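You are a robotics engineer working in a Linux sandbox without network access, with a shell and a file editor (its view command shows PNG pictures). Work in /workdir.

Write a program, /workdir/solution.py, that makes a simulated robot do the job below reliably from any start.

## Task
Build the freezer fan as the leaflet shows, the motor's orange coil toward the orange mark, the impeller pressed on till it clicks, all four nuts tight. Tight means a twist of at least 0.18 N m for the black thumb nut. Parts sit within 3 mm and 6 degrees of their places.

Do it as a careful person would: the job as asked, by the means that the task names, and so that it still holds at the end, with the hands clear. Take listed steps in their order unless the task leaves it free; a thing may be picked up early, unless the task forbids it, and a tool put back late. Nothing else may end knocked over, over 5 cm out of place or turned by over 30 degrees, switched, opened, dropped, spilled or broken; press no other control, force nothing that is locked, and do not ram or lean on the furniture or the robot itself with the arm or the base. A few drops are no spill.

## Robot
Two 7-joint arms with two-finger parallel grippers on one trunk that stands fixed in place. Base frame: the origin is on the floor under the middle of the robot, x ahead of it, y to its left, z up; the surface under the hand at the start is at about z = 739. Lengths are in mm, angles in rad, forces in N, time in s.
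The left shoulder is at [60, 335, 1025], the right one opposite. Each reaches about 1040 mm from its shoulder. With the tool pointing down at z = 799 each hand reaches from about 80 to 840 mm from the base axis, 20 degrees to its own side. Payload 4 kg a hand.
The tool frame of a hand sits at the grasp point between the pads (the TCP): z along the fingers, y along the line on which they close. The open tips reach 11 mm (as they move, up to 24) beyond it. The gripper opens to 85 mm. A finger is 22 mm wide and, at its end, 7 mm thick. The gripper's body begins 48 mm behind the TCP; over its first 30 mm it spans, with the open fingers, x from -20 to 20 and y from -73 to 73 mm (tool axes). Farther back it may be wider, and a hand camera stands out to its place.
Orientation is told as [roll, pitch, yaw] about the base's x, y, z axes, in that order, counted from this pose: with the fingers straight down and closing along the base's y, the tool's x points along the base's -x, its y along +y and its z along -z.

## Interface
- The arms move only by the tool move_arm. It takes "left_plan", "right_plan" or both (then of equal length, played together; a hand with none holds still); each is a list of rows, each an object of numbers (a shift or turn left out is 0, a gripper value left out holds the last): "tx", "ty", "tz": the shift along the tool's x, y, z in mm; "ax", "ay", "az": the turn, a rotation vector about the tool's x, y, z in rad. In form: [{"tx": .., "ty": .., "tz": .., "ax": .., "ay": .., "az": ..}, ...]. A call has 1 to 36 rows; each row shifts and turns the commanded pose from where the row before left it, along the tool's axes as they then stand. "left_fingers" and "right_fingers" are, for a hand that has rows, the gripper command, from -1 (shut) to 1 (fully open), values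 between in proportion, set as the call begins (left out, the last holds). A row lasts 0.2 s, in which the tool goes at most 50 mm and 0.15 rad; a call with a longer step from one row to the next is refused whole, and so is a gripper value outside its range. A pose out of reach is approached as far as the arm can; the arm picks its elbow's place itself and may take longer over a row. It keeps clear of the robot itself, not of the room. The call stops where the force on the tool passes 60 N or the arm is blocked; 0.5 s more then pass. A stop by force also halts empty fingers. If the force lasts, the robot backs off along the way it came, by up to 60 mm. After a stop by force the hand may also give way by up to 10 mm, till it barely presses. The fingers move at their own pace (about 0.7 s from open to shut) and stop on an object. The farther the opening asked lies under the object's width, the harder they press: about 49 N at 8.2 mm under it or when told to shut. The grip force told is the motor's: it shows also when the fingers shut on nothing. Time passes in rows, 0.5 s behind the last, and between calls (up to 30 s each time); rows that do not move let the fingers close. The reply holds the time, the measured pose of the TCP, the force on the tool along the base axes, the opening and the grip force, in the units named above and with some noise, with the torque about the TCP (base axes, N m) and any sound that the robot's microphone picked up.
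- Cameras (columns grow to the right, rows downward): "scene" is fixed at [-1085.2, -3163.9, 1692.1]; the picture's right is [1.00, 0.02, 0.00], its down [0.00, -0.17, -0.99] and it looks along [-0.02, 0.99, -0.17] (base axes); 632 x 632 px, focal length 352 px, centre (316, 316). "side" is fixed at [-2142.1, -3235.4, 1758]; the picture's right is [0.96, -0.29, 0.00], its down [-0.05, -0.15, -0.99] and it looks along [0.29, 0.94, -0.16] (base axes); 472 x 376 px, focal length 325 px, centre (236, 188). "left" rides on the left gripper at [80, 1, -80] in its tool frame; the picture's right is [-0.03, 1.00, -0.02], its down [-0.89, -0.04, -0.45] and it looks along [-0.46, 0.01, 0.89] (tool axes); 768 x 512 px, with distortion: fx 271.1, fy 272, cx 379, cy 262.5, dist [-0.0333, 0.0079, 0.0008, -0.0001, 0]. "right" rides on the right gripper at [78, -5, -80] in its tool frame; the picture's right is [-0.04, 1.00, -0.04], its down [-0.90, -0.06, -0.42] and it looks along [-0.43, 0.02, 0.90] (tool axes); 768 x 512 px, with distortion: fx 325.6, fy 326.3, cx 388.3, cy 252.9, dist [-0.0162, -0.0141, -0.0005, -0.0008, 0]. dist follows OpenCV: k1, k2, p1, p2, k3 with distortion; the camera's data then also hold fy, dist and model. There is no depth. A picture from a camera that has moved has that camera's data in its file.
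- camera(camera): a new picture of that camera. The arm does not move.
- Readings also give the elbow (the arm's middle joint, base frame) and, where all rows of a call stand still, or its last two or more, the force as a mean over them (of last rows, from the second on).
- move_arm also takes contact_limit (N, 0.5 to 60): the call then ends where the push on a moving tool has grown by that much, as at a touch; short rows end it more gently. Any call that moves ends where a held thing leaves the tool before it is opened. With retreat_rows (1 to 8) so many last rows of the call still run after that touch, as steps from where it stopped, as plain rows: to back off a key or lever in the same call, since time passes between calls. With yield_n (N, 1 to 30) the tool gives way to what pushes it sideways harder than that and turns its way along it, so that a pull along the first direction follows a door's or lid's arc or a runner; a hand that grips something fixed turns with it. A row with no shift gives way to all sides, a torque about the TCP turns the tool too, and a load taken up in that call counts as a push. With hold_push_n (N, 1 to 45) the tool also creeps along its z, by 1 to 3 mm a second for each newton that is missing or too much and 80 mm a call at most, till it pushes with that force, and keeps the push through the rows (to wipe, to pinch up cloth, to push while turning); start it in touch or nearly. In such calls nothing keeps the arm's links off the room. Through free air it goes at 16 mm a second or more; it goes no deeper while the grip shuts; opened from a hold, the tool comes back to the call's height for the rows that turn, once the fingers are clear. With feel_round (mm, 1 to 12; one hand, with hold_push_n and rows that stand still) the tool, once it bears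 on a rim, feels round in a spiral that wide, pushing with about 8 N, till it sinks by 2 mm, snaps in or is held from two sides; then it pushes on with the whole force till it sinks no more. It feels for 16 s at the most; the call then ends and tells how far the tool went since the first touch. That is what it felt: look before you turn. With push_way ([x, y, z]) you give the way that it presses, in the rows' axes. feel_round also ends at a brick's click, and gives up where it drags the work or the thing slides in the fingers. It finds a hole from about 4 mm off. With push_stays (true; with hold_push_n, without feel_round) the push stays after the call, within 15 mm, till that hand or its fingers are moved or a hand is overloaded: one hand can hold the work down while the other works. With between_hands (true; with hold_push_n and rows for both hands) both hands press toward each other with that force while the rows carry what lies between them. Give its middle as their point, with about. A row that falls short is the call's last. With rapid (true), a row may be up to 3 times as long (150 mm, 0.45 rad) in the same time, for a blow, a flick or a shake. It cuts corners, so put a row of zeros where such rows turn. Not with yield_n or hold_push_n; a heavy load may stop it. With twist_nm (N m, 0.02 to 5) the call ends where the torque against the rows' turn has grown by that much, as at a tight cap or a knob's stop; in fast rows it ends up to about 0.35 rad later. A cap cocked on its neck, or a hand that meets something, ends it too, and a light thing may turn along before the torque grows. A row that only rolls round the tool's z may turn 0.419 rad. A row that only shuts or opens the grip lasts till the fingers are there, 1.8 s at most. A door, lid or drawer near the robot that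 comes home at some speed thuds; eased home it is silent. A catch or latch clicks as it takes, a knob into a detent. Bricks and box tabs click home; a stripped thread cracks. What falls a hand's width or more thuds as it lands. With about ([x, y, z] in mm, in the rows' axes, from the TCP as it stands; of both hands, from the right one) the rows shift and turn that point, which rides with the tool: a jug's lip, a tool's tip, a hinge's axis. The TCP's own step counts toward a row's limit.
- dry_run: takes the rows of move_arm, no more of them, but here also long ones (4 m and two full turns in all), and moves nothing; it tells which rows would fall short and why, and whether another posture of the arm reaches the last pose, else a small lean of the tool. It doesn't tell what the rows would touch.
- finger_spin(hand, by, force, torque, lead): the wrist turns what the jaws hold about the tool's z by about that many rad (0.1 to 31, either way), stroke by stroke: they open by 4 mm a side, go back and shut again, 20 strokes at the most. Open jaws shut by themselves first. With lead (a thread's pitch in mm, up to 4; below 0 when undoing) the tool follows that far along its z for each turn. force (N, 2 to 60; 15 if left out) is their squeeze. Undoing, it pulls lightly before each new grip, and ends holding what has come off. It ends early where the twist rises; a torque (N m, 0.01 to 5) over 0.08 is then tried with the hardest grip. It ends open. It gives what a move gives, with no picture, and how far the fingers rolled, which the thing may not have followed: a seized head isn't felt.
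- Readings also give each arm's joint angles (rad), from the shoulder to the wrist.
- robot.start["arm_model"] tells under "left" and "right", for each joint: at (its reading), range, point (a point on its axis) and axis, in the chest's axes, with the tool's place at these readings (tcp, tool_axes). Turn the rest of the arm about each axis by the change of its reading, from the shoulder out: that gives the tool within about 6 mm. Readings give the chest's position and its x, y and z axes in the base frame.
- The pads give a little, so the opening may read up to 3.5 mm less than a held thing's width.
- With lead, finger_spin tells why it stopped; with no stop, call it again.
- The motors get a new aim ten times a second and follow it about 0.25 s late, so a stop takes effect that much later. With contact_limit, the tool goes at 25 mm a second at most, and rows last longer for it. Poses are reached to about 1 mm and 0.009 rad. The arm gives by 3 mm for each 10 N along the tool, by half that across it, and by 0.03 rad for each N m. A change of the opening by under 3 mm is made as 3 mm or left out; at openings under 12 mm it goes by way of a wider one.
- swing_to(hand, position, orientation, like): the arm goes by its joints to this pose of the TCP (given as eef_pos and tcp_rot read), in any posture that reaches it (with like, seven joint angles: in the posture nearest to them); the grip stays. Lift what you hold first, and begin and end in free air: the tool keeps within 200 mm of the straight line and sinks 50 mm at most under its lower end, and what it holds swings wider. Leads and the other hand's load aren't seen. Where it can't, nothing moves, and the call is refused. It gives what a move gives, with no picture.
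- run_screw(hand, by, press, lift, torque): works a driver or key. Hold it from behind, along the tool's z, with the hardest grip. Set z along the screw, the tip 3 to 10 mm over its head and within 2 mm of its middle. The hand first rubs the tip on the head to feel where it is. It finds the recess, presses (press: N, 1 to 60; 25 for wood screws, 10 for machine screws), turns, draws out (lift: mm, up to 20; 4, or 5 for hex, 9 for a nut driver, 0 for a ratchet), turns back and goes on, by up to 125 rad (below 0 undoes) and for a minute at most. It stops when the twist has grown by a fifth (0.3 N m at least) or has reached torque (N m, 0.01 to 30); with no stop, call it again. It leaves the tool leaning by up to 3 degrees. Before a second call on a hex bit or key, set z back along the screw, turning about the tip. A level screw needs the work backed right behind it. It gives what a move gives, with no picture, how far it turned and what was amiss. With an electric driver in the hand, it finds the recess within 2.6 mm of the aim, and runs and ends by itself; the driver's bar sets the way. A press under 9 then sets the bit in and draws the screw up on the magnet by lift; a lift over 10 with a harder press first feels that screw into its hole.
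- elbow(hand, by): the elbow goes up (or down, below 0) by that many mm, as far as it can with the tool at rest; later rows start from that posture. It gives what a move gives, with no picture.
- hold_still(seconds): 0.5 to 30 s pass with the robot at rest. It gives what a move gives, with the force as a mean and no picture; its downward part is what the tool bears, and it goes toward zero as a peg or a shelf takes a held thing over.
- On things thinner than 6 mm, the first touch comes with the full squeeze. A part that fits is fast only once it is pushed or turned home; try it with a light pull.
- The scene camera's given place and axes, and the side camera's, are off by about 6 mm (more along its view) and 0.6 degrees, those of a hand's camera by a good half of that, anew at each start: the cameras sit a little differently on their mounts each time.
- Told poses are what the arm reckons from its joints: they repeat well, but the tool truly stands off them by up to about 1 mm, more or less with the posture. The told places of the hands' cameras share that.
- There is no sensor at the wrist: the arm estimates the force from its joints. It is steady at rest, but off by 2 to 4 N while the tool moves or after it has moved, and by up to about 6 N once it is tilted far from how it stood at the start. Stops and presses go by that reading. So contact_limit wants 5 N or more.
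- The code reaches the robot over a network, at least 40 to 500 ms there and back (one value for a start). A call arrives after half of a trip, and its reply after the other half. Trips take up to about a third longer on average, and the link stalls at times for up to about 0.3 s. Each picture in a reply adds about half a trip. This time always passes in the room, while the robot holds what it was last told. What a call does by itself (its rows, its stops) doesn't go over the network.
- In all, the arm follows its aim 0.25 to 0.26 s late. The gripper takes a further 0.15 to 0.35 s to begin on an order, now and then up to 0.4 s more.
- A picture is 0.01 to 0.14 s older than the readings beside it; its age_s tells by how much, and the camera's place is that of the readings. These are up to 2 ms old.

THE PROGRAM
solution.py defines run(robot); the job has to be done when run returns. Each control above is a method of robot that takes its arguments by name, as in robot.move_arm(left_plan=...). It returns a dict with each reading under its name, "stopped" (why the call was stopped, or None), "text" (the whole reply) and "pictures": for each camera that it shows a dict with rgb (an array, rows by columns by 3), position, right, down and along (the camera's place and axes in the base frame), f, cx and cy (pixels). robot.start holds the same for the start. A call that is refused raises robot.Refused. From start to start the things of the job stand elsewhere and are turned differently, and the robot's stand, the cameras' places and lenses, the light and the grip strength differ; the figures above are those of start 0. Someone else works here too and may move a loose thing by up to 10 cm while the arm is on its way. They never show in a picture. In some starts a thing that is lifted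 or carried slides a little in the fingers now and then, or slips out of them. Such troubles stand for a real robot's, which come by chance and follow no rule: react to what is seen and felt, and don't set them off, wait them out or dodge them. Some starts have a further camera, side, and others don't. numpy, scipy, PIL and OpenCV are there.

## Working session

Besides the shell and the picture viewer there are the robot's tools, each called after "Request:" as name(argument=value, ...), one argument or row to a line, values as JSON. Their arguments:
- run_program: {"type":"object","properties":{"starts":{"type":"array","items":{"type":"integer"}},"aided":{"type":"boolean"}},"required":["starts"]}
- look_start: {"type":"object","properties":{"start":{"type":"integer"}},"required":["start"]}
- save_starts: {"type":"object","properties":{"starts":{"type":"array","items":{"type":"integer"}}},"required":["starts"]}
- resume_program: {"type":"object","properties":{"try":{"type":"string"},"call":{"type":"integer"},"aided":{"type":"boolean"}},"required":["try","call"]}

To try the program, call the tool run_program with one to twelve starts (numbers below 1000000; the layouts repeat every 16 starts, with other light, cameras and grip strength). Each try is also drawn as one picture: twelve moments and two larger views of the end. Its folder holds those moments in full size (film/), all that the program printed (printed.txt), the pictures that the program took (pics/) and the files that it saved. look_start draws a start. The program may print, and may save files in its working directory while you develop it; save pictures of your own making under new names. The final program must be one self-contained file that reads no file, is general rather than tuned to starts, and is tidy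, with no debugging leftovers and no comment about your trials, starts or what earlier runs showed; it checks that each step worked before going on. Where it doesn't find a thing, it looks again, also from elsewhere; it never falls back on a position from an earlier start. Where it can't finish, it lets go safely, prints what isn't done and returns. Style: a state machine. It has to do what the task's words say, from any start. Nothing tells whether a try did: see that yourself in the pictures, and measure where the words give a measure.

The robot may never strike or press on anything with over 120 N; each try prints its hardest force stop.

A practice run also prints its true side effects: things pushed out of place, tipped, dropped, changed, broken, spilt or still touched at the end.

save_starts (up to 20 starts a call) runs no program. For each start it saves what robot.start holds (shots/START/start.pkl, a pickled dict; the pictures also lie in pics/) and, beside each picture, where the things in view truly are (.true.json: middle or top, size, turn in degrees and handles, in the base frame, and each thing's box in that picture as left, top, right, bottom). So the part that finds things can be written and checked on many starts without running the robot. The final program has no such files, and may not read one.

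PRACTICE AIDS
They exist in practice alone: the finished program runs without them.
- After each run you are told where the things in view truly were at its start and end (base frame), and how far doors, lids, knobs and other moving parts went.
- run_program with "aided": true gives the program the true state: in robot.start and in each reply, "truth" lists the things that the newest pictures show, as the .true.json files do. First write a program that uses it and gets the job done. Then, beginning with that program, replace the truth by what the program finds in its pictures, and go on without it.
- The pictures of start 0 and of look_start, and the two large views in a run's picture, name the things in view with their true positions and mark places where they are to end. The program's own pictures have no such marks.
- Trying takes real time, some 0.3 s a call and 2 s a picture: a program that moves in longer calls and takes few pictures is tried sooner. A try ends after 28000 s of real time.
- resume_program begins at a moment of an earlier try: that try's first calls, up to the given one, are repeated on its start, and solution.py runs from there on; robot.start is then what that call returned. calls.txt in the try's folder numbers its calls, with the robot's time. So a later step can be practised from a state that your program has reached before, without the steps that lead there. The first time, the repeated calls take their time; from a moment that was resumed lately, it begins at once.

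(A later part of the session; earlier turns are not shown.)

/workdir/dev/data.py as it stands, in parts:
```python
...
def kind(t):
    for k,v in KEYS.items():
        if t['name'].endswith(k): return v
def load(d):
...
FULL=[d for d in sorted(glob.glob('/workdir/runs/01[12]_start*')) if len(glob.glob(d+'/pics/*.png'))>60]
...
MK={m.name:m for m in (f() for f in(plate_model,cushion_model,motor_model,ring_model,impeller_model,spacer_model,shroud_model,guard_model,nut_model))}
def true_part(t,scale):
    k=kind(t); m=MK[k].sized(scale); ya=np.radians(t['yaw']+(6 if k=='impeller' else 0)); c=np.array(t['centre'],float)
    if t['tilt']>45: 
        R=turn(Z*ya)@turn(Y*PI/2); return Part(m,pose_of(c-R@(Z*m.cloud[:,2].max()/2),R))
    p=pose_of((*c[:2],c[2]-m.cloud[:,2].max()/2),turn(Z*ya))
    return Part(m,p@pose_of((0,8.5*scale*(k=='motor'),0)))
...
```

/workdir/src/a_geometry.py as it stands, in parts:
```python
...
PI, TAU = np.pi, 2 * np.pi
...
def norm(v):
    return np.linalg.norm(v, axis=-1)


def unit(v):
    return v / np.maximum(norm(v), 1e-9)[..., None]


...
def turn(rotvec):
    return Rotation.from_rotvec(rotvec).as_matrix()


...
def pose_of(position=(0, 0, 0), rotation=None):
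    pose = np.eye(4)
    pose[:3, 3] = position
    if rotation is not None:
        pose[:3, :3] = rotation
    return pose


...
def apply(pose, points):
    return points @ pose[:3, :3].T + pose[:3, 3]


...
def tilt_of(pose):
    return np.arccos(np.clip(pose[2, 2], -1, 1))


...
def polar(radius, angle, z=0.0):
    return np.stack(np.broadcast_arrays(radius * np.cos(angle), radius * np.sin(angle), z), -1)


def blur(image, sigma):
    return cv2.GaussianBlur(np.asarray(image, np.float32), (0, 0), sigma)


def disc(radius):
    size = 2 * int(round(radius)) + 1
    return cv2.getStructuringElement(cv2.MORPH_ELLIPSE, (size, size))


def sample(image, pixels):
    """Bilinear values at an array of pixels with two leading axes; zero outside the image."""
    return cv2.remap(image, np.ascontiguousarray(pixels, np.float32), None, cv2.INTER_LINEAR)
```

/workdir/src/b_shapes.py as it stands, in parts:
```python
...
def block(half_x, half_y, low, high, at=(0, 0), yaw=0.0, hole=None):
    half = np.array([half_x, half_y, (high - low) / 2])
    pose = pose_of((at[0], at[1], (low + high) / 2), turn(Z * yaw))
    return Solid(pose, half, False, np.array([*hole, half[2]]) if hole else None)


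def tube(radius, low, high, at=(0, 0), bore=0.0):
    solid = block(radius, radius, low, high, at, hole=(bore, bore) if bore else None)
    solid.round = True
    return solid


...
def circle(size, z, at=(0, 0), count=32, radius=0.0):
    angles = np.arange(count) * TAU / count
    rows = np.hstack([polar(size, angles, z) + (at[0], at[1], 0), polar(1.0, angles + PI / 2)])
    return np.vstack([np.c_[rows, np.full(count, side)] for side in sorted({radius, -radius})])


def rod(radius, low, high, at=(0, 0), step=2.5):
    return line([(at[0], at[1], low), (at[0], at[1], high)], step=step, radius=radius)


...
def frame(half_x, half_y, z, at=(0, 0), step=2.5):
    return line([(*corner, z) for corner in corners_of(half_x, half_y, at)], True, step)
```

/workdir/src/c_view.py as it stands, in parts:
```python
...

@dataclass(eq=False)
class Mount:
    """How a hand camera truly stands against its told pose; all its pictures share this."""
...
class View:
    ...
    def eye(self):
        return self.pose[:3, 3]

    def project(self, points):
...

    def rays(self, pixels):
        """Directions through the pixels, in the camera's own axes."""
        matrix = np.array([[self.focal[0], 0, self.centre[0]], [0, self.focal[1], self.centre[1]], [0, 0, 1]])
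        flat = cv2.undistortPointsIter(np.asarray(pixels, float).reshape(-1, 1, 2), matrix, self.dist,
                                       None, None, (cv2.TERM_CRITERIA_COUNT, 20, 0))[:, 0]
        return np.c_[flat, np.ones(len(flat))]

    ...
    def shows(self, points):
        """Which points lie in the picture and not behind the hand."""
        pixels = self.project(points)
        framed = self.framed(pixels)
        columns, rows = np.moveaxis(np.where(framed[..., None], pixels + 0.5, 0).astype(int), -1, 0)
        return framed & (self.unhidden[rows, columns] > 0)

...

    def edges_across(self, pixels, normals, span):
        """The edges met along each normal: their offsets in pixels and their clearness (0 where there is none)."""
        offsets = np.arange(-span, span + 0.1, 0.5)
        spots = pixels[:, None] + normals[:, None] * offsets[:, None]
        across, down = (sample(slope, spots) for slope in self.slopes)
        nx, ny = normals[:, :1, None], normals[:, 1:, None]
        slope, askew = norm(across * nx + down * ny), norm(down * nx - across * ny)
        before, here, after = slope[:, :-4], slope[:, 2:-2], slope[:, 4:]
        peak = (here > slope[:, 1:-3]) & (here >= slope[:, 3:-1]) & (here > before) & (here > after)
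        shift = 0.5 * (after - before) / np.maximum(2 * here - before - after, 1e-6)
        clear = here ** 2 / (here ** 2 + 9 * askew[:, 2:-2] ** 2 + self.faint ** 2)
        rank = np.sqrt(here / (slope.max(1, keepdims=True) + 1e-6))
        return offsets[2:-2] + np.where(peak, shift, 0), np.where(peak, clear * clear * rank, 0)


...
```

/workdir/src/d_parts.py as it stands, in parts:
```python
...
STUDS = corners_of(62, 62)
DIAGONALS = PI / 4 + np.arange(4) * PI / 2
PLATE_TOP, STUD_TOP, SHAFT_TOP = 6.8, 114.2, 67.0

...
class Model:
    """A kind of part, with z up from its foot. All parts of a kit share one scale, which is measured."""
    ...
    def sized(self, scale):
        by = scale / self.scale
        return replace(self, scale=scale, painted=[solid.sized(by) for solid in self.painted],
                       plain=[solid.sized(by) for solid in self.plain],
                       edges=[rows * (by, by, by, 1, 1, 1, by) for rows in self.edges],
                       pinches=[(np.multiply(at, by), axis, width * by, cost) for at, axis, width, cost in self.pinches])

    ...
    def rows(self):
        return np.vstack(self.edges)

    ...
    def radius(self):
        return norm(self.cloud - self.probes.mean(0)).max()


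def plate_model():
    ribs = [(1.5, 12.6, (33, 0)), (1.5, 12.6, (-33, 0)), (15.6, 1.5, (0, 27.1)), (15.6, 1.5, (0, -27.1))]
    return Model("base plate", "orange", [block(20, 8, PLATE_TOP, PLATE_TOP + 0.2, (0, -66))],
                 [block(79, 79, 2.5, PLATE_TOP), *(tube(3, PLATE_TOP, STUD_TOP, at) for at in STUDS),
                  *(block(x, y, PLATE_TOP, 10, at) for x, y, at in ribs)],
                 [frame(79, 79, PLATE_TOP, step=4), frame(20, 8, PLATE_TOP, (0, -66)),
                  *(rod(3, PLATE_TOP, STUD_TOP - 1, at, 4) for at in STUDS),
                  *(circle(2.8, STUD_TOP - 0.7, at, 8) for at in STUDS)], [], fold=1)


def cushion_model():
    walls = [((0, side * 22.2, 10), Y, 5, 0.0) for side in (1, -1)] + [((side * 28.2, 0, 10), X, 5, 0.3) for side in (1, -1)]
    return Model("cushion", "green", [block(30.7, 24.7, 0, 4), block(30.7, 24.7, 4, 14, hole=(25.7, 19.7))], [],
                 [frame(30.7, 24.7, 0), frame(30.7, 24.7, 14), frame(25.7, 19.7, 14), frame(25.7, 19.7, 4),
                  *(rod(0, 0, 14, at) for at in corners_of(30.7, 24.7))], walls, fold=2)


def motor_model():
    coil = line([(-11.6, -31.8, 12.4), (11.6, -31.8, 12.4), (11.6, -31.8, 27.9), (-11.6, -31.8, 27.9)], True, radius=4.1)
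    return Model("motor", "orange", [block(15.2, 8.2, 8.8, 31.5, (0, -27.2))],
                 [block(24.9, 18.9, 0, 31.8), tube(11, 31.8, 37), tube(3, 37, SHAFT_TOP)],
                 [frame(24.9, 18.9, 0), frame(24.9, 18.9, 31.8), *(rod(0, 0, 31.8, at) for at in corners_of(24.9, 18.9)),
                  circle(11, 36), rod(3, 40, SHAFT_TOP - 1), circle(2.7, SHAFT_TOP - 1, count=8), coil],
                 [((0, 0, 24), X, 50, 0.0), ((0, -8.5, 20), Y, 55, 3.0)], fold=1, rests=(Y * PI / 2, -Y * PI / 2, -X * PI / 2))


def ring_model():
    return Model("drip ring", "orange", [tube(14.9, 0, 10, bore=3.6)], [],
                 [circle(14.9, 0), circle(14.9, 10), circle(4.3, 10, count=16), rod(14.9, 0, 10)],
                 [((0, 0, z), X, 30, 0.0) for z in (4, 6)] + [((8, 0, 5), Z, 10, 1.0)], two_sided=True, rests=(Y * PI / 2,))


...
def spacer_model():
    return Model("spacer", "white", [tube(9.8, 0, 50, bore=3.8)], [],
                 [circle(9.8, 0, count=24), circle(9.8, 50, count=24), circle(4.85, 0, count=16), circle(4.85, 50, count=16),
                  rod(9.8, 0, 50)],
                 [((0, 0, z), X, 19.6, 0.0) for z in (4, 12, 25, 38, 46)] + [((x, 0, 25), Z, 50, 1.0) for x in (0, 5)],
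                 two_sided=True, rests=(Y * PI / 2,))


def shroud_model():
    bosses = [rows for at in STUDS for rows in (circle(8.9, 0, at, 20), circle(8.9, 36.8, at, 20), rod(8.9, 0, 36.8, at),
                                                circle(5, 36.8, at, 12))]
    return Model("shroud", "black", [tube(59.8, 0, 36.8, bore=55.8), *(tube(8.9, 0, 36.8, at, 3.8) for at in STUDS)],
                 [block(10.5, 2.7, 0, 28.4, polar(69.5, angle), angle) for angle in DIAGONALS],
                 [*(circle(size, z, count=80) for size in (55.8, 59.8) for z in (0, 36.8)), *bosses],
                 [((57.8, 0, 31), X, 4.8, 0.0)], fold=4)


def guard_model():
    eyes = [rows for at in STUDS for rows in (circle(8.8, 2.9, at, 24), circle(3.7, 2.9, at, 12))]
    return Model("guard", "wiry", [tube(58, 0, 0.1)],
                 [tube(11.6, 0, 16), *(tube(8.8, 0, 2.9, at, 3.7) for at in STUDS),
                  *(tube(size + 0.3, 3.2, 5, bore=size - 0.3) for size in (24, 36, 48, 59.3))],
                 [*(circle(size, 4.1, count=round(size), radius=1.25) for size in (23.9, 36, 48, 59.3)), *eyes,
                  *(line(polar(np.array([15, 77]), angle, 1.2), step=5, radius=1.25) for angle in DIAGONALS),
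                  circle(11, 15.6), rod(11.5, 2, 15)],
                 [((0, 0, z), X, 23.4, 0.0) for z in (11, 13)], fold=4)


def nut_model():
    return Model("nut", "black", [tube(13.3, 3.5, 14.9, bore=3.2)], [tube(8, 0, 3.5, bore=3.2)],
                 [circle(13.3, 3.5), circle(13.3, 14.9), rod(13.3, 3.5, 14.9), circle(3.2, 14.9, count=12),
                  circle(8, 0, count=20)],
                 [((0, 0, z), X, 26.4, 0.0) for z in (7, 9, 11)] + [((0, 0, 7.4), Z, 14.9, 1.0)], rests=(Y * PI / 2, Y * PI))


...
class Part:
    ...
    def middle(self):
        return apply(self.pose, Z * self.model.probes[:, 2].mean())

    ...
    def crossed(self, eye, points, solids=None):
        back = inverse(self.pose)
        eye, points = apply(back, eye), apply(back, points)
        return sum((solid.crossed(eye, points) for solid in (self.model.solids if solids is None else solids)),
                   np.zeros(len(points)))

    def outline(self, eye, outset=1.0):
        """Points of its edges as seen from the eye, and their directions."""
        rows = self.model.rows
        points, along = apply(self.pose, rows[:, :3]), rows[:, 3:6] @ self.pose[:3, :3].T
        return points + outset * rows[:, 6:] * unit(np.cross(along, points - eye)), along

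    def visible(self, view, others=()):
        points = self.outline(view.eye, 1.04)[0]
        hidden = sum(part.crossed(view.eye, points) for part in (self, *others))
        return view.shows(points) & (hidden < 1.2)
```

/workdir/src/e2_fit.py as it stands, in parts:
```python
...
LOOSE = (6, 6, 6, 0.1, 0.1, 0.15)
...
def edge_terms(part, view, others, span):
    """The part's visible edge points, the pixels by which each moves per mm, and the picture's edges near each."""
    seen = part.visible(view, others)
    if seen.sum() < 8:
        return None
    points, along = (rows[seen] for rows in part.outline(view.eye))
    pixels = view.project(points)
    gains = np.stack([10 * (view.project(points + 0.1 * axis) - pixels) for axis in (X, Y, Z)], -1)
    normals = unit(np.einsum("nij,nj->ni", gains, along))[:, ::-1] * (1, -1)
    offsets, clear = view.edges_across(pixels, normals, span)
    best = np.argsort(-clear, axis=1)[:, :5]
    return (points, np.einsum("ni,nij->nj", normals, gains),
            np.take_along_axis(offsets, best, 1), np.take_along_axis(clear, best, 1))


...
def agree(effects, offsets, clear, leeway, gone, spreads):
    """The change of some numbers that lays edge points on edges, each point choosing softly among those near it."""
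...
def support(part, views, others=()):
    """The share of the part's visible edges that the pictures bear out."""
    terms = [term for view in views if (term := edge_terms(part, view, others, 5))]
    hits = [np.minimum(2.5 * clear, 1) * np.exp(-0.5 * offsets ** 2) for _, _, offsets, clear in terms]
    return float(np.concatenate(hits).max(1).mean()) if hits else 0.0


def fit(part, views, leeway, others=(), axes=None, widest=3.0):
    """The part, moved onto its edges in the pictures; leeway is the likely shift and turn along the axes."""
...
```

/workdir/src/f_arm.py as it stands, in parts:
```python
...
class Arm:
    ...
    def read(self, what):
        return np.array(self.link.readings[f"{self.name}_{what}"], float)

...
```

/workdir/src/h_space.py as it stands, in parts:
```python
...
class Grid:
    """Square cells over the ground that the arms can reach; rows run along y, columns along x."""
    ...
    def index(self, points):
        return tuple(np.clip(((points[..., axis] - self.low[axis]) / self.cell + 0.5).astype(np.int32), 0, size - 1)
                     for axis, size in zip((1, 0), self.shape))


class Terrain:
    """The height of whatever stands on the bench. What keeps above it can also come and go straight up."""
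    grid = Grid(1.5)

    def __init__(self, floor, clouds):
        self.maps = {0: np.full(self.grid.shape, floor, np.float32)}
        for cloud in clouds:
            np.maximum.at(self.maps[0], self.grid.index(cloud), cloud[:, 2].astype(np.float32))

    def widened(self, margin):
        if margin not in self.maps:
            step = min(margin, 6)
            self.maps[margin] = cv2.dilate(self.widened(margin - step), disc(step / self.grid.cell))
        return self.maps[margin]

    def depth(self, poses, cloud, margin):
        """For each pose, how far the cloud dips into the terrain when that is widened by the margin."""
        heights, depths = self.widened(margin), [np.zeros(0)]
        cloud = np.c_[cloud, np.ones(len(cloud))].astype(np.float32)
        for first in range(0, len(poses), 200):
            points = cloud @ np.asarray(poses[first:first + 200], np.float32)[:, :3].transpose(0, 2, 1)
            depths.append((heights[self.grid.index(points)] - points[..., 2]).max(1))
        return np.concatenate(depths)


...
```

View /tmp/m.jpg

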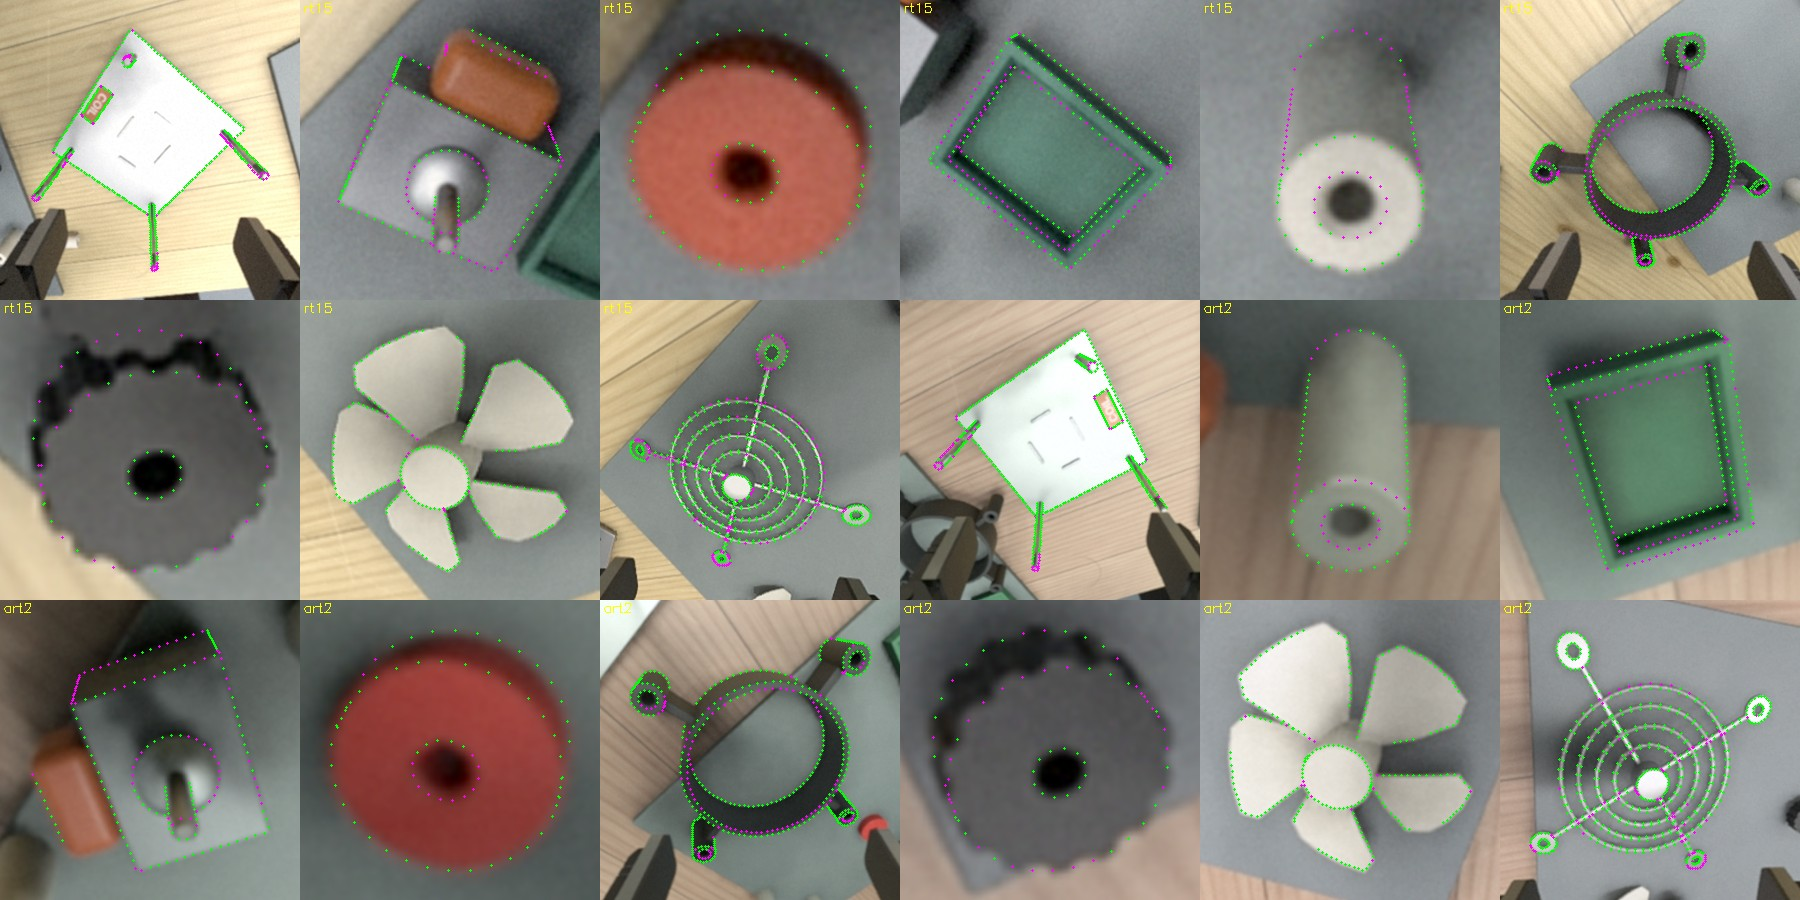

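```bash
cd /workdir && python3 - <<'EOF'
s=open('src/d_parts.py').read()
s=s.replace("circle(4.3, 10, count=16), rod(14.9, 0, 10)]","circle(3.4, 9, count=16), rod(14.9, 0, 10)]")
s=s.replace("circle(4.85, 0, count=16), circle(4.85, 50, count=16)","circle(3.6, 1.3, count=12), circle(3.6, 48.7, count=12)").replace("tube(9.8, 0, 50, bore=3.8)","tube(9.8, 0, 50, bore=4.4)").replace("tube(14.9, 0, 10, bore=3.6)","tube(14.9, 0, 10, bore=4)")
s=s.replace("circle(5, 36.8, at, 12)","circle(3.6, 35.5, at, 12)").replace("tube(8.9, 0, 36.8, at, 3.8)","tube(8.9, 0, 36.8, at, 4.4)")
open('src/d_parts.py','w').write(s)
EOF
cat > dev/dims2.py <<'EOF'
exec(open('/workdir/dev/data.py').read())
OUT=pickle.load(open('/workdir/dev/fits.pkl','rb')); ACC={}
for d in FULL:
    V,T=load(d); o=OUT[d]
    for v in V: v.mount.error=o['mounts'][v.hand]
    for name,pose,tag in o['parts']:
        if tilt_of(pose)>.5: continue
        m=MK[name].sized(o['scale']); p=Part(m,pose); gid=np.concatenate([np.full(len(e),i) for i,e in enumerate(m.edges)])
        for v in [v for v in V if v.tag==tag]:
            seen=p.visible(v); P,G,off,cl=edge_terms(p,v,(),6); rows=m.rows[seen]; al=rows[:,3:6]@pose[:3,:3].T
            outw=np.where(rows[:,6:]!=0,np.sign(rows[:,6:])*unit(np.cross(al,P-v.eye)),np.cross(al,Z))
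            E=np.c_[(G*outw).sum(1),G[:,2]]
            for g in set(gid[seen]): k=gid[seen]==g; ACC.setdefault((name,g),[]).append((E[k],off[k],cl[k]))
for (name,g),t in sorted(ACC.items()):
    E,off,cl=map(np.concatenate,zip(*t)); st=agree(E,off,cl,(2,2),np.zeros(2),np.geomspace(1.5,.7,20)); e=MK[name].edges[g]
    sup=(np.minimum(2.5*cl,1)*np.exp(-.5*(off-(E@st)[:,None])**2)).max(1).mean()
    if g<9 or g>15 and name=='guard': print('%-10s'%name,g,e[0,[0,1,2,6]].round(1),len(E),'out,dz',st,'sup %.2f'%sup)
EOF
python3 dev/dims2.py
```

```text
base plate 0 [77.  79.   6.8  0. ] 9144 out,dz [-0.06  0.03] sup 0.83
base plate 1 [ 18.8 -58.    6.8   0. ] 2630 out,dz [0.01 0.2 ] sup 0.84
base plate 2 [62.  62.   8.8 -3. ] 3231 out,dz [-0.31  0.64] sup 0.75
base plate 3 [-62.   62.    8.8  -3. ] 3219 out,dz [-0.33  0.6 ] sup 0.80
base plate 4 [-62.  -62.    8.8  -3. ] 3171 out,dz [-0.31  0.4 ] sup 0.80
base plate 5 [ 62.  -62.    8.8  -3. ] 3200 out,dz [-0.3   0.26] sup 0.76
base plate 6 [ 64.8  62.  113.5   0. ] 439 out,dz [-0.79  0.53] sup 0.42
base plate 7 [-59.2  62.  113.5   0. ] 433 out,dz [-0.75  0.65] sup 0.43
base plate 8 [-59.2 -62.  113.5   0. ] 408 out,dz [-0.68  0.58] sup 0.48
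cushion    0 [29.5 24.7  0.   0. ] 510 out,dz [-0.11  0.72] sup 0.79
cushion    1 [29.5 24.7 14.   0. ] 1350 out,dz [ 0.15 -0.04] sup 0.80
cushion    2 [24.5 19.7 14.   0. ] 1110 out,dz [ 0.68 -3.95] sup 0.67
cushion    3 [24.5 19.7  4.   0. ] 645 out,dz [-0.1   0.41] sup 0.77
cushion    4 [30.7 24.7  1.2  0. ] 66 out,dz [ 0.06 -0.04] sup 0.53
cushion    5 [-30.7  24.7   1.2   0. ] 54 out,dz [-0.02 -0.1 ] sup 0.47
cushion    6 [-30.7 -24.7   1.2   0. ] 48 out,dz [-0.   -0.01] sup 0.60
cushion    7 [ 30.7 -24.7   1.2   0. ] 60 out,dz [0.02 0.07] sup 0.55
drip ring  0 [14.9  0.   0.   0. ] 216 out,dz [-0.06  0.68] sup 0.79
drip ring  1 [14.9  0.  10.   0. ] 480 out,dz [-0.03 -0.17] sup 0.91
drip ring  2 [3.4 0.  9.  0. ] 240 out,dz [0.18 0.69] sup 0.88
drip ring  3 [  0.    0.    1.2 -14.9] 120 out,dz [ 0.16 -0.09] sup 0.86
guard      0 [23.9  0.   4.1 -1.2] 720 out,dz [-1.19 -2.16] sup 0.71
guard      1 [36.   0.   4.1 -1.2] 1080 out,dz [-1.2  -2.22] sup 0.76
guard      2 [48.   0.   4.1 -1.2] 1440 out,dz [-1.19 -2.05] sup 0.74
guard      3 [59.3  0.   4.1 -1.2] 1770 out,dz [-1.19 -2.11] sup 0.78
guard      4 [70.8 62.   2.9  0. ] 360 out,dz [-0.4  -0.25] sup 0.72
guard      5 [65.7 62.   2.9  0. ] 180 out,dz [-0.16 -0.19] sup 0.83
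guard      6 [-53.2  62.    2.9   0. ] 360 out,dz [-0.49 -0.56] sup 0.74
guard      7 [-58.3  62.    2.9   0. ] 180 out,dz [-0.17 -0.25] sup 0.88
guard      8 [-53.2 -62.    2.9   0. ] 358 out,dz [-0.4 -0.2] sup 0.80
guard      16 [11.   0.  15.6  0. ] 480 out,dz [-0.51 -1.14] sup 0.76
guard      17 [  0.    0.    3.3 -11.5] 150 out,dz [-1.29  0.02] sup 0.66
impeller   0 [13.6  0.  28.2  0. ] 720 out,dz [-0.08 -0.28] sup 0.83
impeller   1 [  0.    0.   21.3 -14. ] 90 out,dz [-0.5  -0.03] sup 0.80
impeller   2 [14.2  4.9 18.6  0. ] 550 out,dz [-0.06  0.15] sup 0.91
impeller   3 [-0.3 15.  18.6  0. ] 551 out,dz [-0.07  0.02] sup 0.91
impeller   4 [-14.4   4.4  18.6   0. ] 553 out,dz [-0.06  0.04] sup 0.92
impeller   5 [ -8.6 -12.3  18.6   0. ] 562 out,dz [-0.05  0.07] sup 0.92
impeller   6 [  9.1 -12.   18.6   0. ] 557 out,dz [-0.07  0.01] sup 0.93
motor      0 [23.7 18.9  0.   0. ] 338 out,dz [-0.04 -0.42] sup 0.72
motor      1 [23.7 18.9 31.8  0. ] 1022 out,dz [-0.19  0.04] sup 0.72
motor      2 [24.9 18.9  1.2  0. ] 104 out,dz [-0.03  0.06] sup 0.43
motor      3 [-24.9  18.9   1.2   0. ] 143 out,dz [-0.07  0.03] sup 0.67
motor      4 [-24.9 -18.9   1.2   0. ] 130 out,dz [-0.03  0.04] sup 0.38
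motor      5 [ 24.9 -18.9   1.2   0. ] 127 out,dz [ 0.05 -0.13] sup 0.69
motor      6 [11.  0. 36.  0.] 419 out,dz [-0.12  0.04] sup 0.59
motor      7 [ 0.   0.  41.3 -3. ] 300 out,dz [-0.16  0.09] sup 0.61
motor      8 [ 2.7  0.  66.   0. ] 100 out,dz [-0.92  1.23] sup 0.39
nut        0 [13.3  0.   3.5  0. ] 860 out,dz [0.51 0.94] sup 0.62
nut        1 [13.3  0.  14.9  0. ] 1920 out,dz [ 0.41 -0.21] sup 0.49
nut        2 [  0.    0.    4.6 -13.3] 600 out,dz [ 0.95 -0.09] sup 0.70
nut        3 [ 3.2  0.  14.9  0. ] 720 out,dz [-0.15  0.08] sup 0.95
shroud     0 [55.8  0.   0.   0. ] 812 out,dz [ 0.27 -0.12] sup 0.83
shroud     1 [55.8  0.  36.8  0. ] 1200 out,dz [ 0.12 -0.03] sup 0.67
shroud     2 [59.8  0.   0.   0. ] 273 out,dz [0.2  0.38] sup 0.84
shroud     3 [59.8  0.  36.8  0. ] 1200 out,dz [-0.11 -0.13] sup 0.76
shroud     4 [70.9 62.   0.   0. ] 80 out,dz [-0.05  0.36] sup 0.87
shroud     5 [70.9 62.  36.8  0. ] 297 out,dz [-0.12 -0.09] sup 0.76
shroud     6 [62.  62.   1.2 -8.9] 329 out,dz [ 0.05 -0.03] sup 0.88
shroud     7 [65.6 62.  35.5  0. ] 180 out,dz [ 0.22 -0.22] sup 0.74
shroud     8 [-53.1  62.    0.    0. ] 80 out,dz [-0.02  0.38] sup 0.84
spacer     0 [9.8 0.  0.  0. ] 634 out,dz [0.09 0.53] sup 0.60
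spacer     1 [ 9.8  0.  50.   0. ] 1368 out,dz [ 0.05 -0.36] sup 0.81
spacer     3 [ 3.6  0.  48.7  0. ] 684 out,dz [-0.14 -0.31] sup 0.91
spacer     4 [ 0.   0.   1.2 -9.8] 2280 out,dz [0.24 0.11] sup 0.76
```

```bash
cd /workdir && python3 - <<'EOF'
s=open('src/d_parts.py').read()
a=s.index('    return Model("base plate"'); b=s.index('def cushion_model')
s=s[:a]+'''    return Model("base plate", "grey", [block(79, 79, 2.5, PLATE_TOP)],
                 [*(tube(3, PLATE_TOP, STUD_TOP, at) for at in STUDS), *(block(x, y, PLATE_TOP, 10, at) for x, y, at in ribs)],
                 [frame(79, 79, PLATE_TOP, step=4), frame(20, 8, PLATE_TOP, MARK),
                  *(rod(2.85, PLATE_TOP, STUD_TOP - 1, at, 4) for at in STUDS),
                  *(circle(2.1, STUD_TOP, at, 8) for at in STUDS)], [], fold=4)


'''+s[b:]
s=s.replace("PLATE_TOP, STUD_TOP, SHAFT_TOP = 6.8, 114.2, 67.0","PLATE_TOP, STUD_TOP, SHAFT_TOP = 6.9, 114.1, 67.0\nMARK = (0, -66)")
s=s.replace("[block(30.7, 24.7, 0, 4), block(30.7, 24.7, 4, 14, hole=(25.7, 19.7))], [],","[block(30.8, 24.8, 0, 4), block(30.8, 24.8, 4, 10, hole=(26, 20))],\n                 [block(30.8, 24.8, 10, 14, hole=(28.5, 22.5))],")
s=s.replace("[frame(30.7, 24.7, 0), frame(30.7, 24.7, 14), frame(25.7, 19.7, 14), frame(25.7, 19.7, 4),","[frame(30.8, 24.8, 0.5), frame(30.8, 24.8, 14), frame(26.2, 20.2, 10), frame(25.7, 19.7, 4.3),")
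s=s.replace("circle(2.7, SHAFT_TOP - 1, count=8)","circle(1.9, SHAFT_TOP, count=8)")
s=s.replace("[circle(14.9, 0), circle(14.9, 10), circle(3.4, 9, count=16),","[circle(14.9, 0.3), circle(14.9, 9.8), circle(3.5, 0.4, count=16), circle(3.5, 9.6, count=16),")
s=s.replace("circle(9.8, 0, count=24), circle(9.8, 50, count=24), circle(3.6, 1.3, count=12), circle(3.6, 48.7, count=12),\n                  rod(9.8, 0, 50)","circle(9.85, 0.2, count=24), circle(9.85, 49.8, count=24), circle(3.5, 1.4, count=16),\n                  circle(3.5, 48.6, count=16), rod(10, 0, 50)")
s=s.replace("circle(3.6, 35.5, at, 12)","circle(3.75, 35.4, at, 16)").replace("for size in (55.8, 59.8)","for size in (56, 59.8)")
s=s.replace("(circle(8.8, 2.9, at, 24), circle(3.7, 2.9, at, 12))","(circle(8.45, 2.9, at, 24), circle(3.55, 2.9, at, 20))").replace("circle(size, 4.1, count=round(size), radius=1.25)","circle(size, 4.5, count=round(size / 2), radius=1.25)").replace("circle(11, 15.6), rod(11.5, 2, 15)","circle(10.6, 15.2), rod(11.3, 2, 14)")
s=s.replace("[circle(13.3, 3.5), circle(13.3, 14.9), rod(13.3, 3.5, 14.9), circle(3.2, 14.9, count=12),\n                  circle(8, 0, count=20)]","[circle(13.7, 4.2), circle(13.6, 14.8), rod(14.1, 4, 14.9), circle(3.05, 15, count=24),\n                  circle(3.05, 0, count=24), circle(8, 0, count=20)]")
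s=s.replace("self.outline(view.eye, 1.04)","self.outline(view.eye, 1.07)")
s=s.replace('''        return norm(self.cloud - self.probes.mean(0)).max()
''','''        return norm(self.cloud - self.middle).max()

    @cached_property
    def middle(self):
        """The middle of what has the colour."""
        first = self.painted[0].pose[:3, 3]
        return np.array([*first[:2], (self.probes[:, 2].min() + self.probes[:, 2].max()) / 2])

    def lying(self, rest, yaw, spot):
        """Its pose on one of its faces, with its middle over a spot of the ground."""
        rotation = turn(Z * yaw) @ turn(rest)
        return pose_of(spot - (*(rotation @ self.middle)[:2], (self.cloud @ rotation[2]).min()), rotation)
''')
s=s.replace("        return apply(self.pose, Z * self.model.probes[:, 2].mean())","        return apply(self.pose, self.model.middle)")
open('src/d_parts.py','w').write(s)
s=open('src/c_view.py').read()
s=s.replace('''    def edges_across(''','''    def tint(self, colour):
        """How much of a colour each pixel has; only differences within a picture mean anything."""
        red, green, blue = cv2.split(np.log(blur(self.rgb, 0.7) + 15))
        if colour == "wiry":
            return 5 * blur(np.minimum(np.abs(green - blur(green, 2.5)), 0.12), 4)
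        return {"white": blue, "black": -green, "green": green - np.maximum(red, blue), "orange": red - green,
                "grey": blue - red}[colour]

    def edges_across(''')
open('src/c_view.py','w').write(s)
s=open('src/h_space.py').read()
a=s.index('@dataclass\nclass Grid'); b=s.index('class Terrain')
grid=s[a:b]; open('src/h_space.py','w').write(s[:a]+s[b:])
open('src/a_geometry.py','a').write(grid)
EOF
cat > src/e3_find.py <<'EOF'
# ----------------------------------------------------------------------------------- finding parts

MAP = Grid(3.0)
BOARD = 9.0


def best_views(views, point, count=6):
    """The views that show a point largest and most from above."""
    showing = [view for view in views if view.shows(point)]
    return sorted(showing, key=lambda view: norm(view.eye - point) ** 3 / (view.eye - point)[2] ** 2)[:count]


def laid_flat(view, image, z):
    """A picture as a map of the level z, and the weight that each of its cells deserves."""
    points = MAP.points(z)
    weight = view.shows(points) * ((view.eye[2] - z) / norm(points - view.eye)) ** 6
    return sample(image, view.project(points)), weight.astype(np.float32)


def hunches(model, views, z):
    """Spots of the level z where something of the model's size and colour stands out, the clearest first."""
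    size = norm(model.probes - model.middle).max() / MAP.cell
    total, weights = np.zeros((2, *MAP.shape), np.float32)
    for view in views:
        tint, weight = laid_flat(view, view.tint(model.colour), z)
        tint = blur(np.where(weight > 0, tint, 9), 0.3)
        ground = cv2.morphologyEx(tint, cv2.MORPH_OPEN, np.ones((2 * int(1.2 * size) + 5,) * 2, np.uint8))
        weight *= cv2.erode(np.uint8(weight > 0), disc(1))
        total, weights = total + weight * np.minimum(tint - ground, 0.7), weights + weight
    reach = int(size) + 4
    ring_of = np.rint(norm(np.indices((2 * reach + 1,) * 2).T - reach)).astype(int)
    rings = np.rint(norm((model.probes - model.middle)[:, :2]) / MAP.cell).astype(int)
    kernel = blur(np.bincount(rings, minlength=2 * reach)[ring_of] / np.bincount(ring_of.ravel())[ring_of] / len(rings), 1.0)
    match = cv2.filter2D(total / (weights + 0.05), -1, kernel - 0.7 * kernel.mean())
    peaks = (match > 0.03) & (match >= cv2.dilate(match, disc(2 + size / 4)))
    return MAP.points(z)[peaks][np.argsort(-match[peaks])]


def coarse_fit(model, rest, spot, views):
    """The part near a spot of the bench, or a board's thickness above it, in the turn whose edges match best."""
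    step = 2 + model.radius / 80
    across = np.arange(-(count := int(3 + model.radius / 20)), count + 1) * step
    shifts = np.array(list(itertools.product(across, across, (0, BOARD))), np.float32)
    sector = TAU / model.fold if abs(turn(rest)[2, 2]) > 0.9 else TAU
    parts = [Part(model, model.lying(rest, yaw, spot)) for yaw in np.arange(0, sector, 1.8 * step / model.radius)]
    above = spot + (0.01, 0.01, 2000)
    open_rows = np.flatnonzero(parts[0].crossed(above, parts[0].outline(above, 1.2)[0]) < 12)
    chosen = np.random.default_rng(0).permutation(open_rows)[:140]
    score = 0
    for view in views:
        points, along = (np.concatenate([rows[chosen] for rows in both]) for both in zip(*(part.outline(view.eye) for part in parts)))
        pixels, gains = view.project(points), view.gains(points)
        u, v = unit(np.einsum("nij,nj->ni", gains, along)).T
        wanted = (np.c_[v * v - u * u, -2 * u * v] * view.shows(points)[:, None]).astype(np.float32)
        grain = sample(view.grain, pixels[:, None].astype(np.float32) + shifts @ gains.transpose(0, 2, 1).astype(np.float32))
        score = score + (grain[..., 0] * wanted[:, :1] + grain[..., 1] * wanted[:, 1:]).reshape(len(parts), len(chosen), -1).sum(1)
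    best, shift = np.unravel_index(np.argmax(score), score.shape)
    return Part(model, pose_of(shifts[shift]) @ parts[best].pose)


def contrast(part, views):
    """By how much the part has more of its colour than what lies around it."""
    probes, gaps = apply(part.pose, part.model.probes), []
    for view in views:
        inside = probes[view.shows(probes) & (part.crossed(view.eye, probes, part.model.plain) < 3)]
        around = part.middle + polar(part.model.radius + 5, np.arange(24) * TAU / 24) @ view.pose[:3, :3].T
        if len(inside) > 5 and (shown := view.shows(around)).sum() > 5:
            tint = view.tint(part.model.colour)
            gaps.append(sample(tint, view.project(inside)[None]).mean() - np.median(sample(tint, view.project(around[shown])[None])))
    return float(np.median(gaps)) if gaps else 0.0


EOF
python3 - <<'EOF'
s=open('/workdir/src/e2_fit.py').read()
s=s.replace('''    pixels = view.project(points)
    gains = np.stack([10 * (view.project(points + 0.1 * axis) - pixels) for axis in (X, Y, Z)], -1)
''','''    pixels, gains = view.project(points), view.gains(points)
''')
open('/workdir/src/e2_fit.py','w').write(s)
s=open('/workdir/src/c_view.py').read()
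s=s.replace('''    def rays(self''','''    def gains(self, points):
        """The pixels by which each point's image moves for a mm along x, y and z."""
        return 10 * (self.project(points[:, None] + 0.1 * np.eye(3)) - self.project(points)[:, None]).transpose(0, 2, 1)

    def rays(self''',1)
open('/workdir/src/c_view.py','w').write(s)
EOF
cat > dev/t_find.py <<'EOF'
exec(open('/workdir/dev/data.py').read())
OUT=pickle.load(open('/workdir/dev/fits.pkl','rb')); MM=pickle.load(open('/tmp/mounts.pkl','rb'))
for d in FULL:
    V,T=load(d); o=OUT[d]
    for v in V: v.mount.error=MM[d,v.hand]
    vs=[v for v in V if v.tag in('high','low')]; z=o['parts'][0][1][2,3]; print(d)
    for name,m in MK.items():
        m=m.sized(o['scale'] if name!='base plate' else .96); tr=np.array([true_part(t,m.scale).middle for t in T if kind(t)==name]); 
        for rest in [np.zeros(3)]+(list(m.rests) if name=='spacer' else []):
            t0=time.time(); h=Part(m,m.lying(rest,0,np.zeros(3))).middle[2]; H=hunches(m,vs,z+h+6); t1=time.time(); s=''
            for k,sp in enumerate(H[:10 if name in('nut','spacer') else 3]):
                bv=best_views(vs,sp); p=fit(coarse_fit(m,rest,np.array([*sp[:2],z]),bv),bv,LOOSE); e=norm(tr-p.middle).min()
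                s+=' %s%.2f/%.2f'%('*' if e<2.5 else '?%d:'%e if norm(tr-sp).min()<20 else '',support(p,bv),contrast(p,bv))
            print('  %-10s'%name,'%.1f %.1f'%(t1-t0,time.time()-t1),len(H),s)
EOF
python3 dev/t_find.py
```

```text
/workdir/runs/011_start12
  base plate 2.4 1.7 29  *0.50/0.29 0.17/-0.01 0.18/0.26
  cushion    0.8 0.5 31  ?6:0.52/0.19 0.20/0.00 0.23/-0.01
  motor      0.9 0.7 44  0.26/0.36 *0.63/0.53 0.26/0.37
  drip ring  0.8 0.1 50  *0.80/0.88 0.23/0.19 0.16/0.30
  impeller   0.8 0.5 99  0.12/0.89 0.11/0.04 0.15/0.29
  spacer     0.8 0.6 342  0.11/0.13 0.10/0.04 0.26/0.25 0.20/-0.06 0.07/-0.05 0.14/-0.12 0.19/0.23 0.18/0.24 0.23/-0.03 0.22/0.21
  spacer     0.8 1.2 359  0.27/0.03 0.27/0.04 0.33/0.05 0.26/0.03 0.28/0.10 0.27/0.03 0.26/0.04 0.26/0.06 0.29/0.08 0.27/0.07
  shroud     0.9 0.8 100  *0.75/1.04 0.09/0.58 0.02/0.18
  guard      0.9 0.8 102  *0.70/0.22 0.14/0.19 0.13/0.17
  nut        0.8 0.5 267  *0.80/0.53 *0.83/0.66 *0.82/0.52 *0.83/0.46 0.17/0.60 0.21/0.69 0.60/0.45 0.20/0.71 0.19/0.63 0.12/0.27
/workdir/runs/011_start13
  base plate 2.2 1.5 26  ?5:0.53/0.31 0.13/-0.00 0.24/0.06
  cushion    0.8 0.7 22  ?3:0.61/0.23 0.24/0.19 0.17/0.04
  motor      0.8 0.9 34  0.10/0.32 *0.61/0.54 0.12/0.14
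  drip ring  0.8 0.2 36  *0.87/0.92 0.14/0.04 0.18/0.19
  impeller   0.8 0.4 105  0.11/0.83 0.18/0.00 0.09/-0.29
  spacer     0.8 0.4 317  0.16/-0.03 0.23/0.29 0.09/-0.15 0.18/0.27 0.08/-0.07 0.12/0.25 0.19/0.22 0.21/-0.14 0.16/-0.12 0.22/-0.01
  spacer     0.7 1.1 340  0.15/-0.14 0.21/0.00 0.27/0.34 0.17/0.19 0.16/0.02 0.07/-0.01 0.11/-0.15 0.33/-0.31 0.37/0.13 0.22/0.10
  shroud     0.8 0.7 109  *0.78/0.89 0.05/0.27 0.03/0.17
  guard      0.9 0.8 83  0.14/0.17 *0.78/0.25 0.14/0.21
  nut        0.7 0.4 282  0.65/0.46 *0.78/0.52 *0.74/0.47 *0.80/0.58 *0.81/0.46 0.22/0.54 0.17/0.65 0.20/0.56 0.11/0.20 0.12/0.40
/workdir/runs/011_start15
  base plate 1.9 1.4 31  ?3:0.44/0.35 0.17/-0.00 0.18/0.07
  cushion    0.7 0.3 19  0.14/-0.08 0.13/-0.04 ?4:0.51/0.13
  motor      0.7 0.6 36  0.20/0.41 *0.58/0.49 0.14/-0.01
  drip ring  0.7 0.1 36  *0.81/0.80 0.13/0.20 0.18/-0.00
  impeller   0.7 0.4 96  0.07/-0.03 0.13/0.82 0.11/-0.27
  spacer     0.7 0.5 340  0.14/-0.02 0.16/0.28 0.19/0.31 0.16/0.04 0.14/0.11 0.21/-0.02 0.07/0.01 0.30/0.03 0.17/0.31 0.16/0.22
  spacer     0.7 1.0 372  0.09/-0.01 0.16/-0.02 0.20/0.26 0.29/0.05 0.30/0.07 0.31/0.04 0.27/0.05 0.28/0.04 0.27/0.04 0.28/0.05
  shroud     0.8 0.8 96  *0.67/1.05 0.10/0.53 0.04/0.15
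  guard      0.8 0.7 101  *0.79/0.30 0.12/0.16 0.11/0.13
  nut        0.7 0.4 276  0.18/0.71 *0.77/0.48 0.21/0.65 *0.82/0.49 0.72/0.46 0.15/0.41 0.17/0.42 0.24/0.69 0.10/0.39 0.08/0.54
/workdir/runs/011_start2
  base plate 1.8 1.3 25  *0.69/0.31 0.18/0.34 0.07/-0.05
  cushion    0.7 0.4 15  ?7:0.59/0.23 0.14/-0.01 0.26/-0.00
  motor      0.7 0.7 31  0.08/0.82 *0.57/0.49 0.17/0.22
  drip ring  0.8 0.2 25  *0.85/0.91 0.17/0.18 0.16/0.03
  impeller   0.8 0.5 85  0.12/0.75 0.06/0.00 0.08/-0.25
  spacer     0.8 0.5 302  0.13/0.32 0.17/0.30 0.16/0.30 0.20/0.33 0.05/0.06 0.08/0.03 0.15/0.03 0.14/-0.08 0.17/0.21 0.12/0.03
  spacer     0.7 1.0 315  0.13/-0.10 0.18/0.18 0.29/0.04 0.26/0.02 0.14/0.06 0.23/0.03 0.25/0.03 0.29/0.14 0.22/0.05 0.22/0.04
  shroud     0.8 0.7 81  *0.66/0.94 0.09/0.65 0.03/0.26
  guard      0.8 0.7 89  *0.67/0.28 0.13/0.15 0.12/0.15
  nut        0.7 0.4 270  ?2:0.67/0.43 ?2:0.78/0.52 0.22/0.57 ?2:0.73/0.39 0.19/0.62 0.16/0.57 0.19/0.61 *0.76/0.48 0.12/0.27 0.11/0.34
/workdir/runs/011_start5
  base plate 1.8 1.3 32  ?6:0.48/0.38 0.18/-0.01 0.19/0.41
  cushion    0.7 0.4 10  ?6:0.60/0.18 0.26/0.04 0.16/0.00
  motor      0.7 0.5 36  0.17/0.03 *0.63/0.52 0.20/0.22
  drip ring  0.7 0.1 30  *0.81/0.82 0.19/0.18 0.18/0.15
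  impeller   0.7 0.3 121  0.12/0.63 0.11/0.05 0.11/0.05
  spacer     0.7 0.6 420  0.17/0.26 0.17/0.22 0.11/0.29 0.13/0.40 0.15/0.25 0.26/0.28 0.14/0.27 0.17/0.02 0.20/-0.47 0.19/-0.59
  spacer     0.7 0.9 472  0.29/0.10 0.28/0.04 0.29/0.07 0.28/0.03 0.28/0.03 0.33/0.08 0.30/0.06 0.31/0.08 0.27/0.03 0.27/0.04
  shroud     0.8 0.7 113  *0.73/0.90 0.26/0.10 0.11/0.77
  guard      0.8 0.7 120  *0.74/0.29 0.14/0.19 0.11/0.18
  nut        0.7 0.5 312  *0.75/0.56 *0.77/0.54 *0.78/0.66 *0.80/0.49 0.13/0.29 0.20/0.54 0.75/0.39 0.14/0.36 0.22/0.66 0.24/0.65
```

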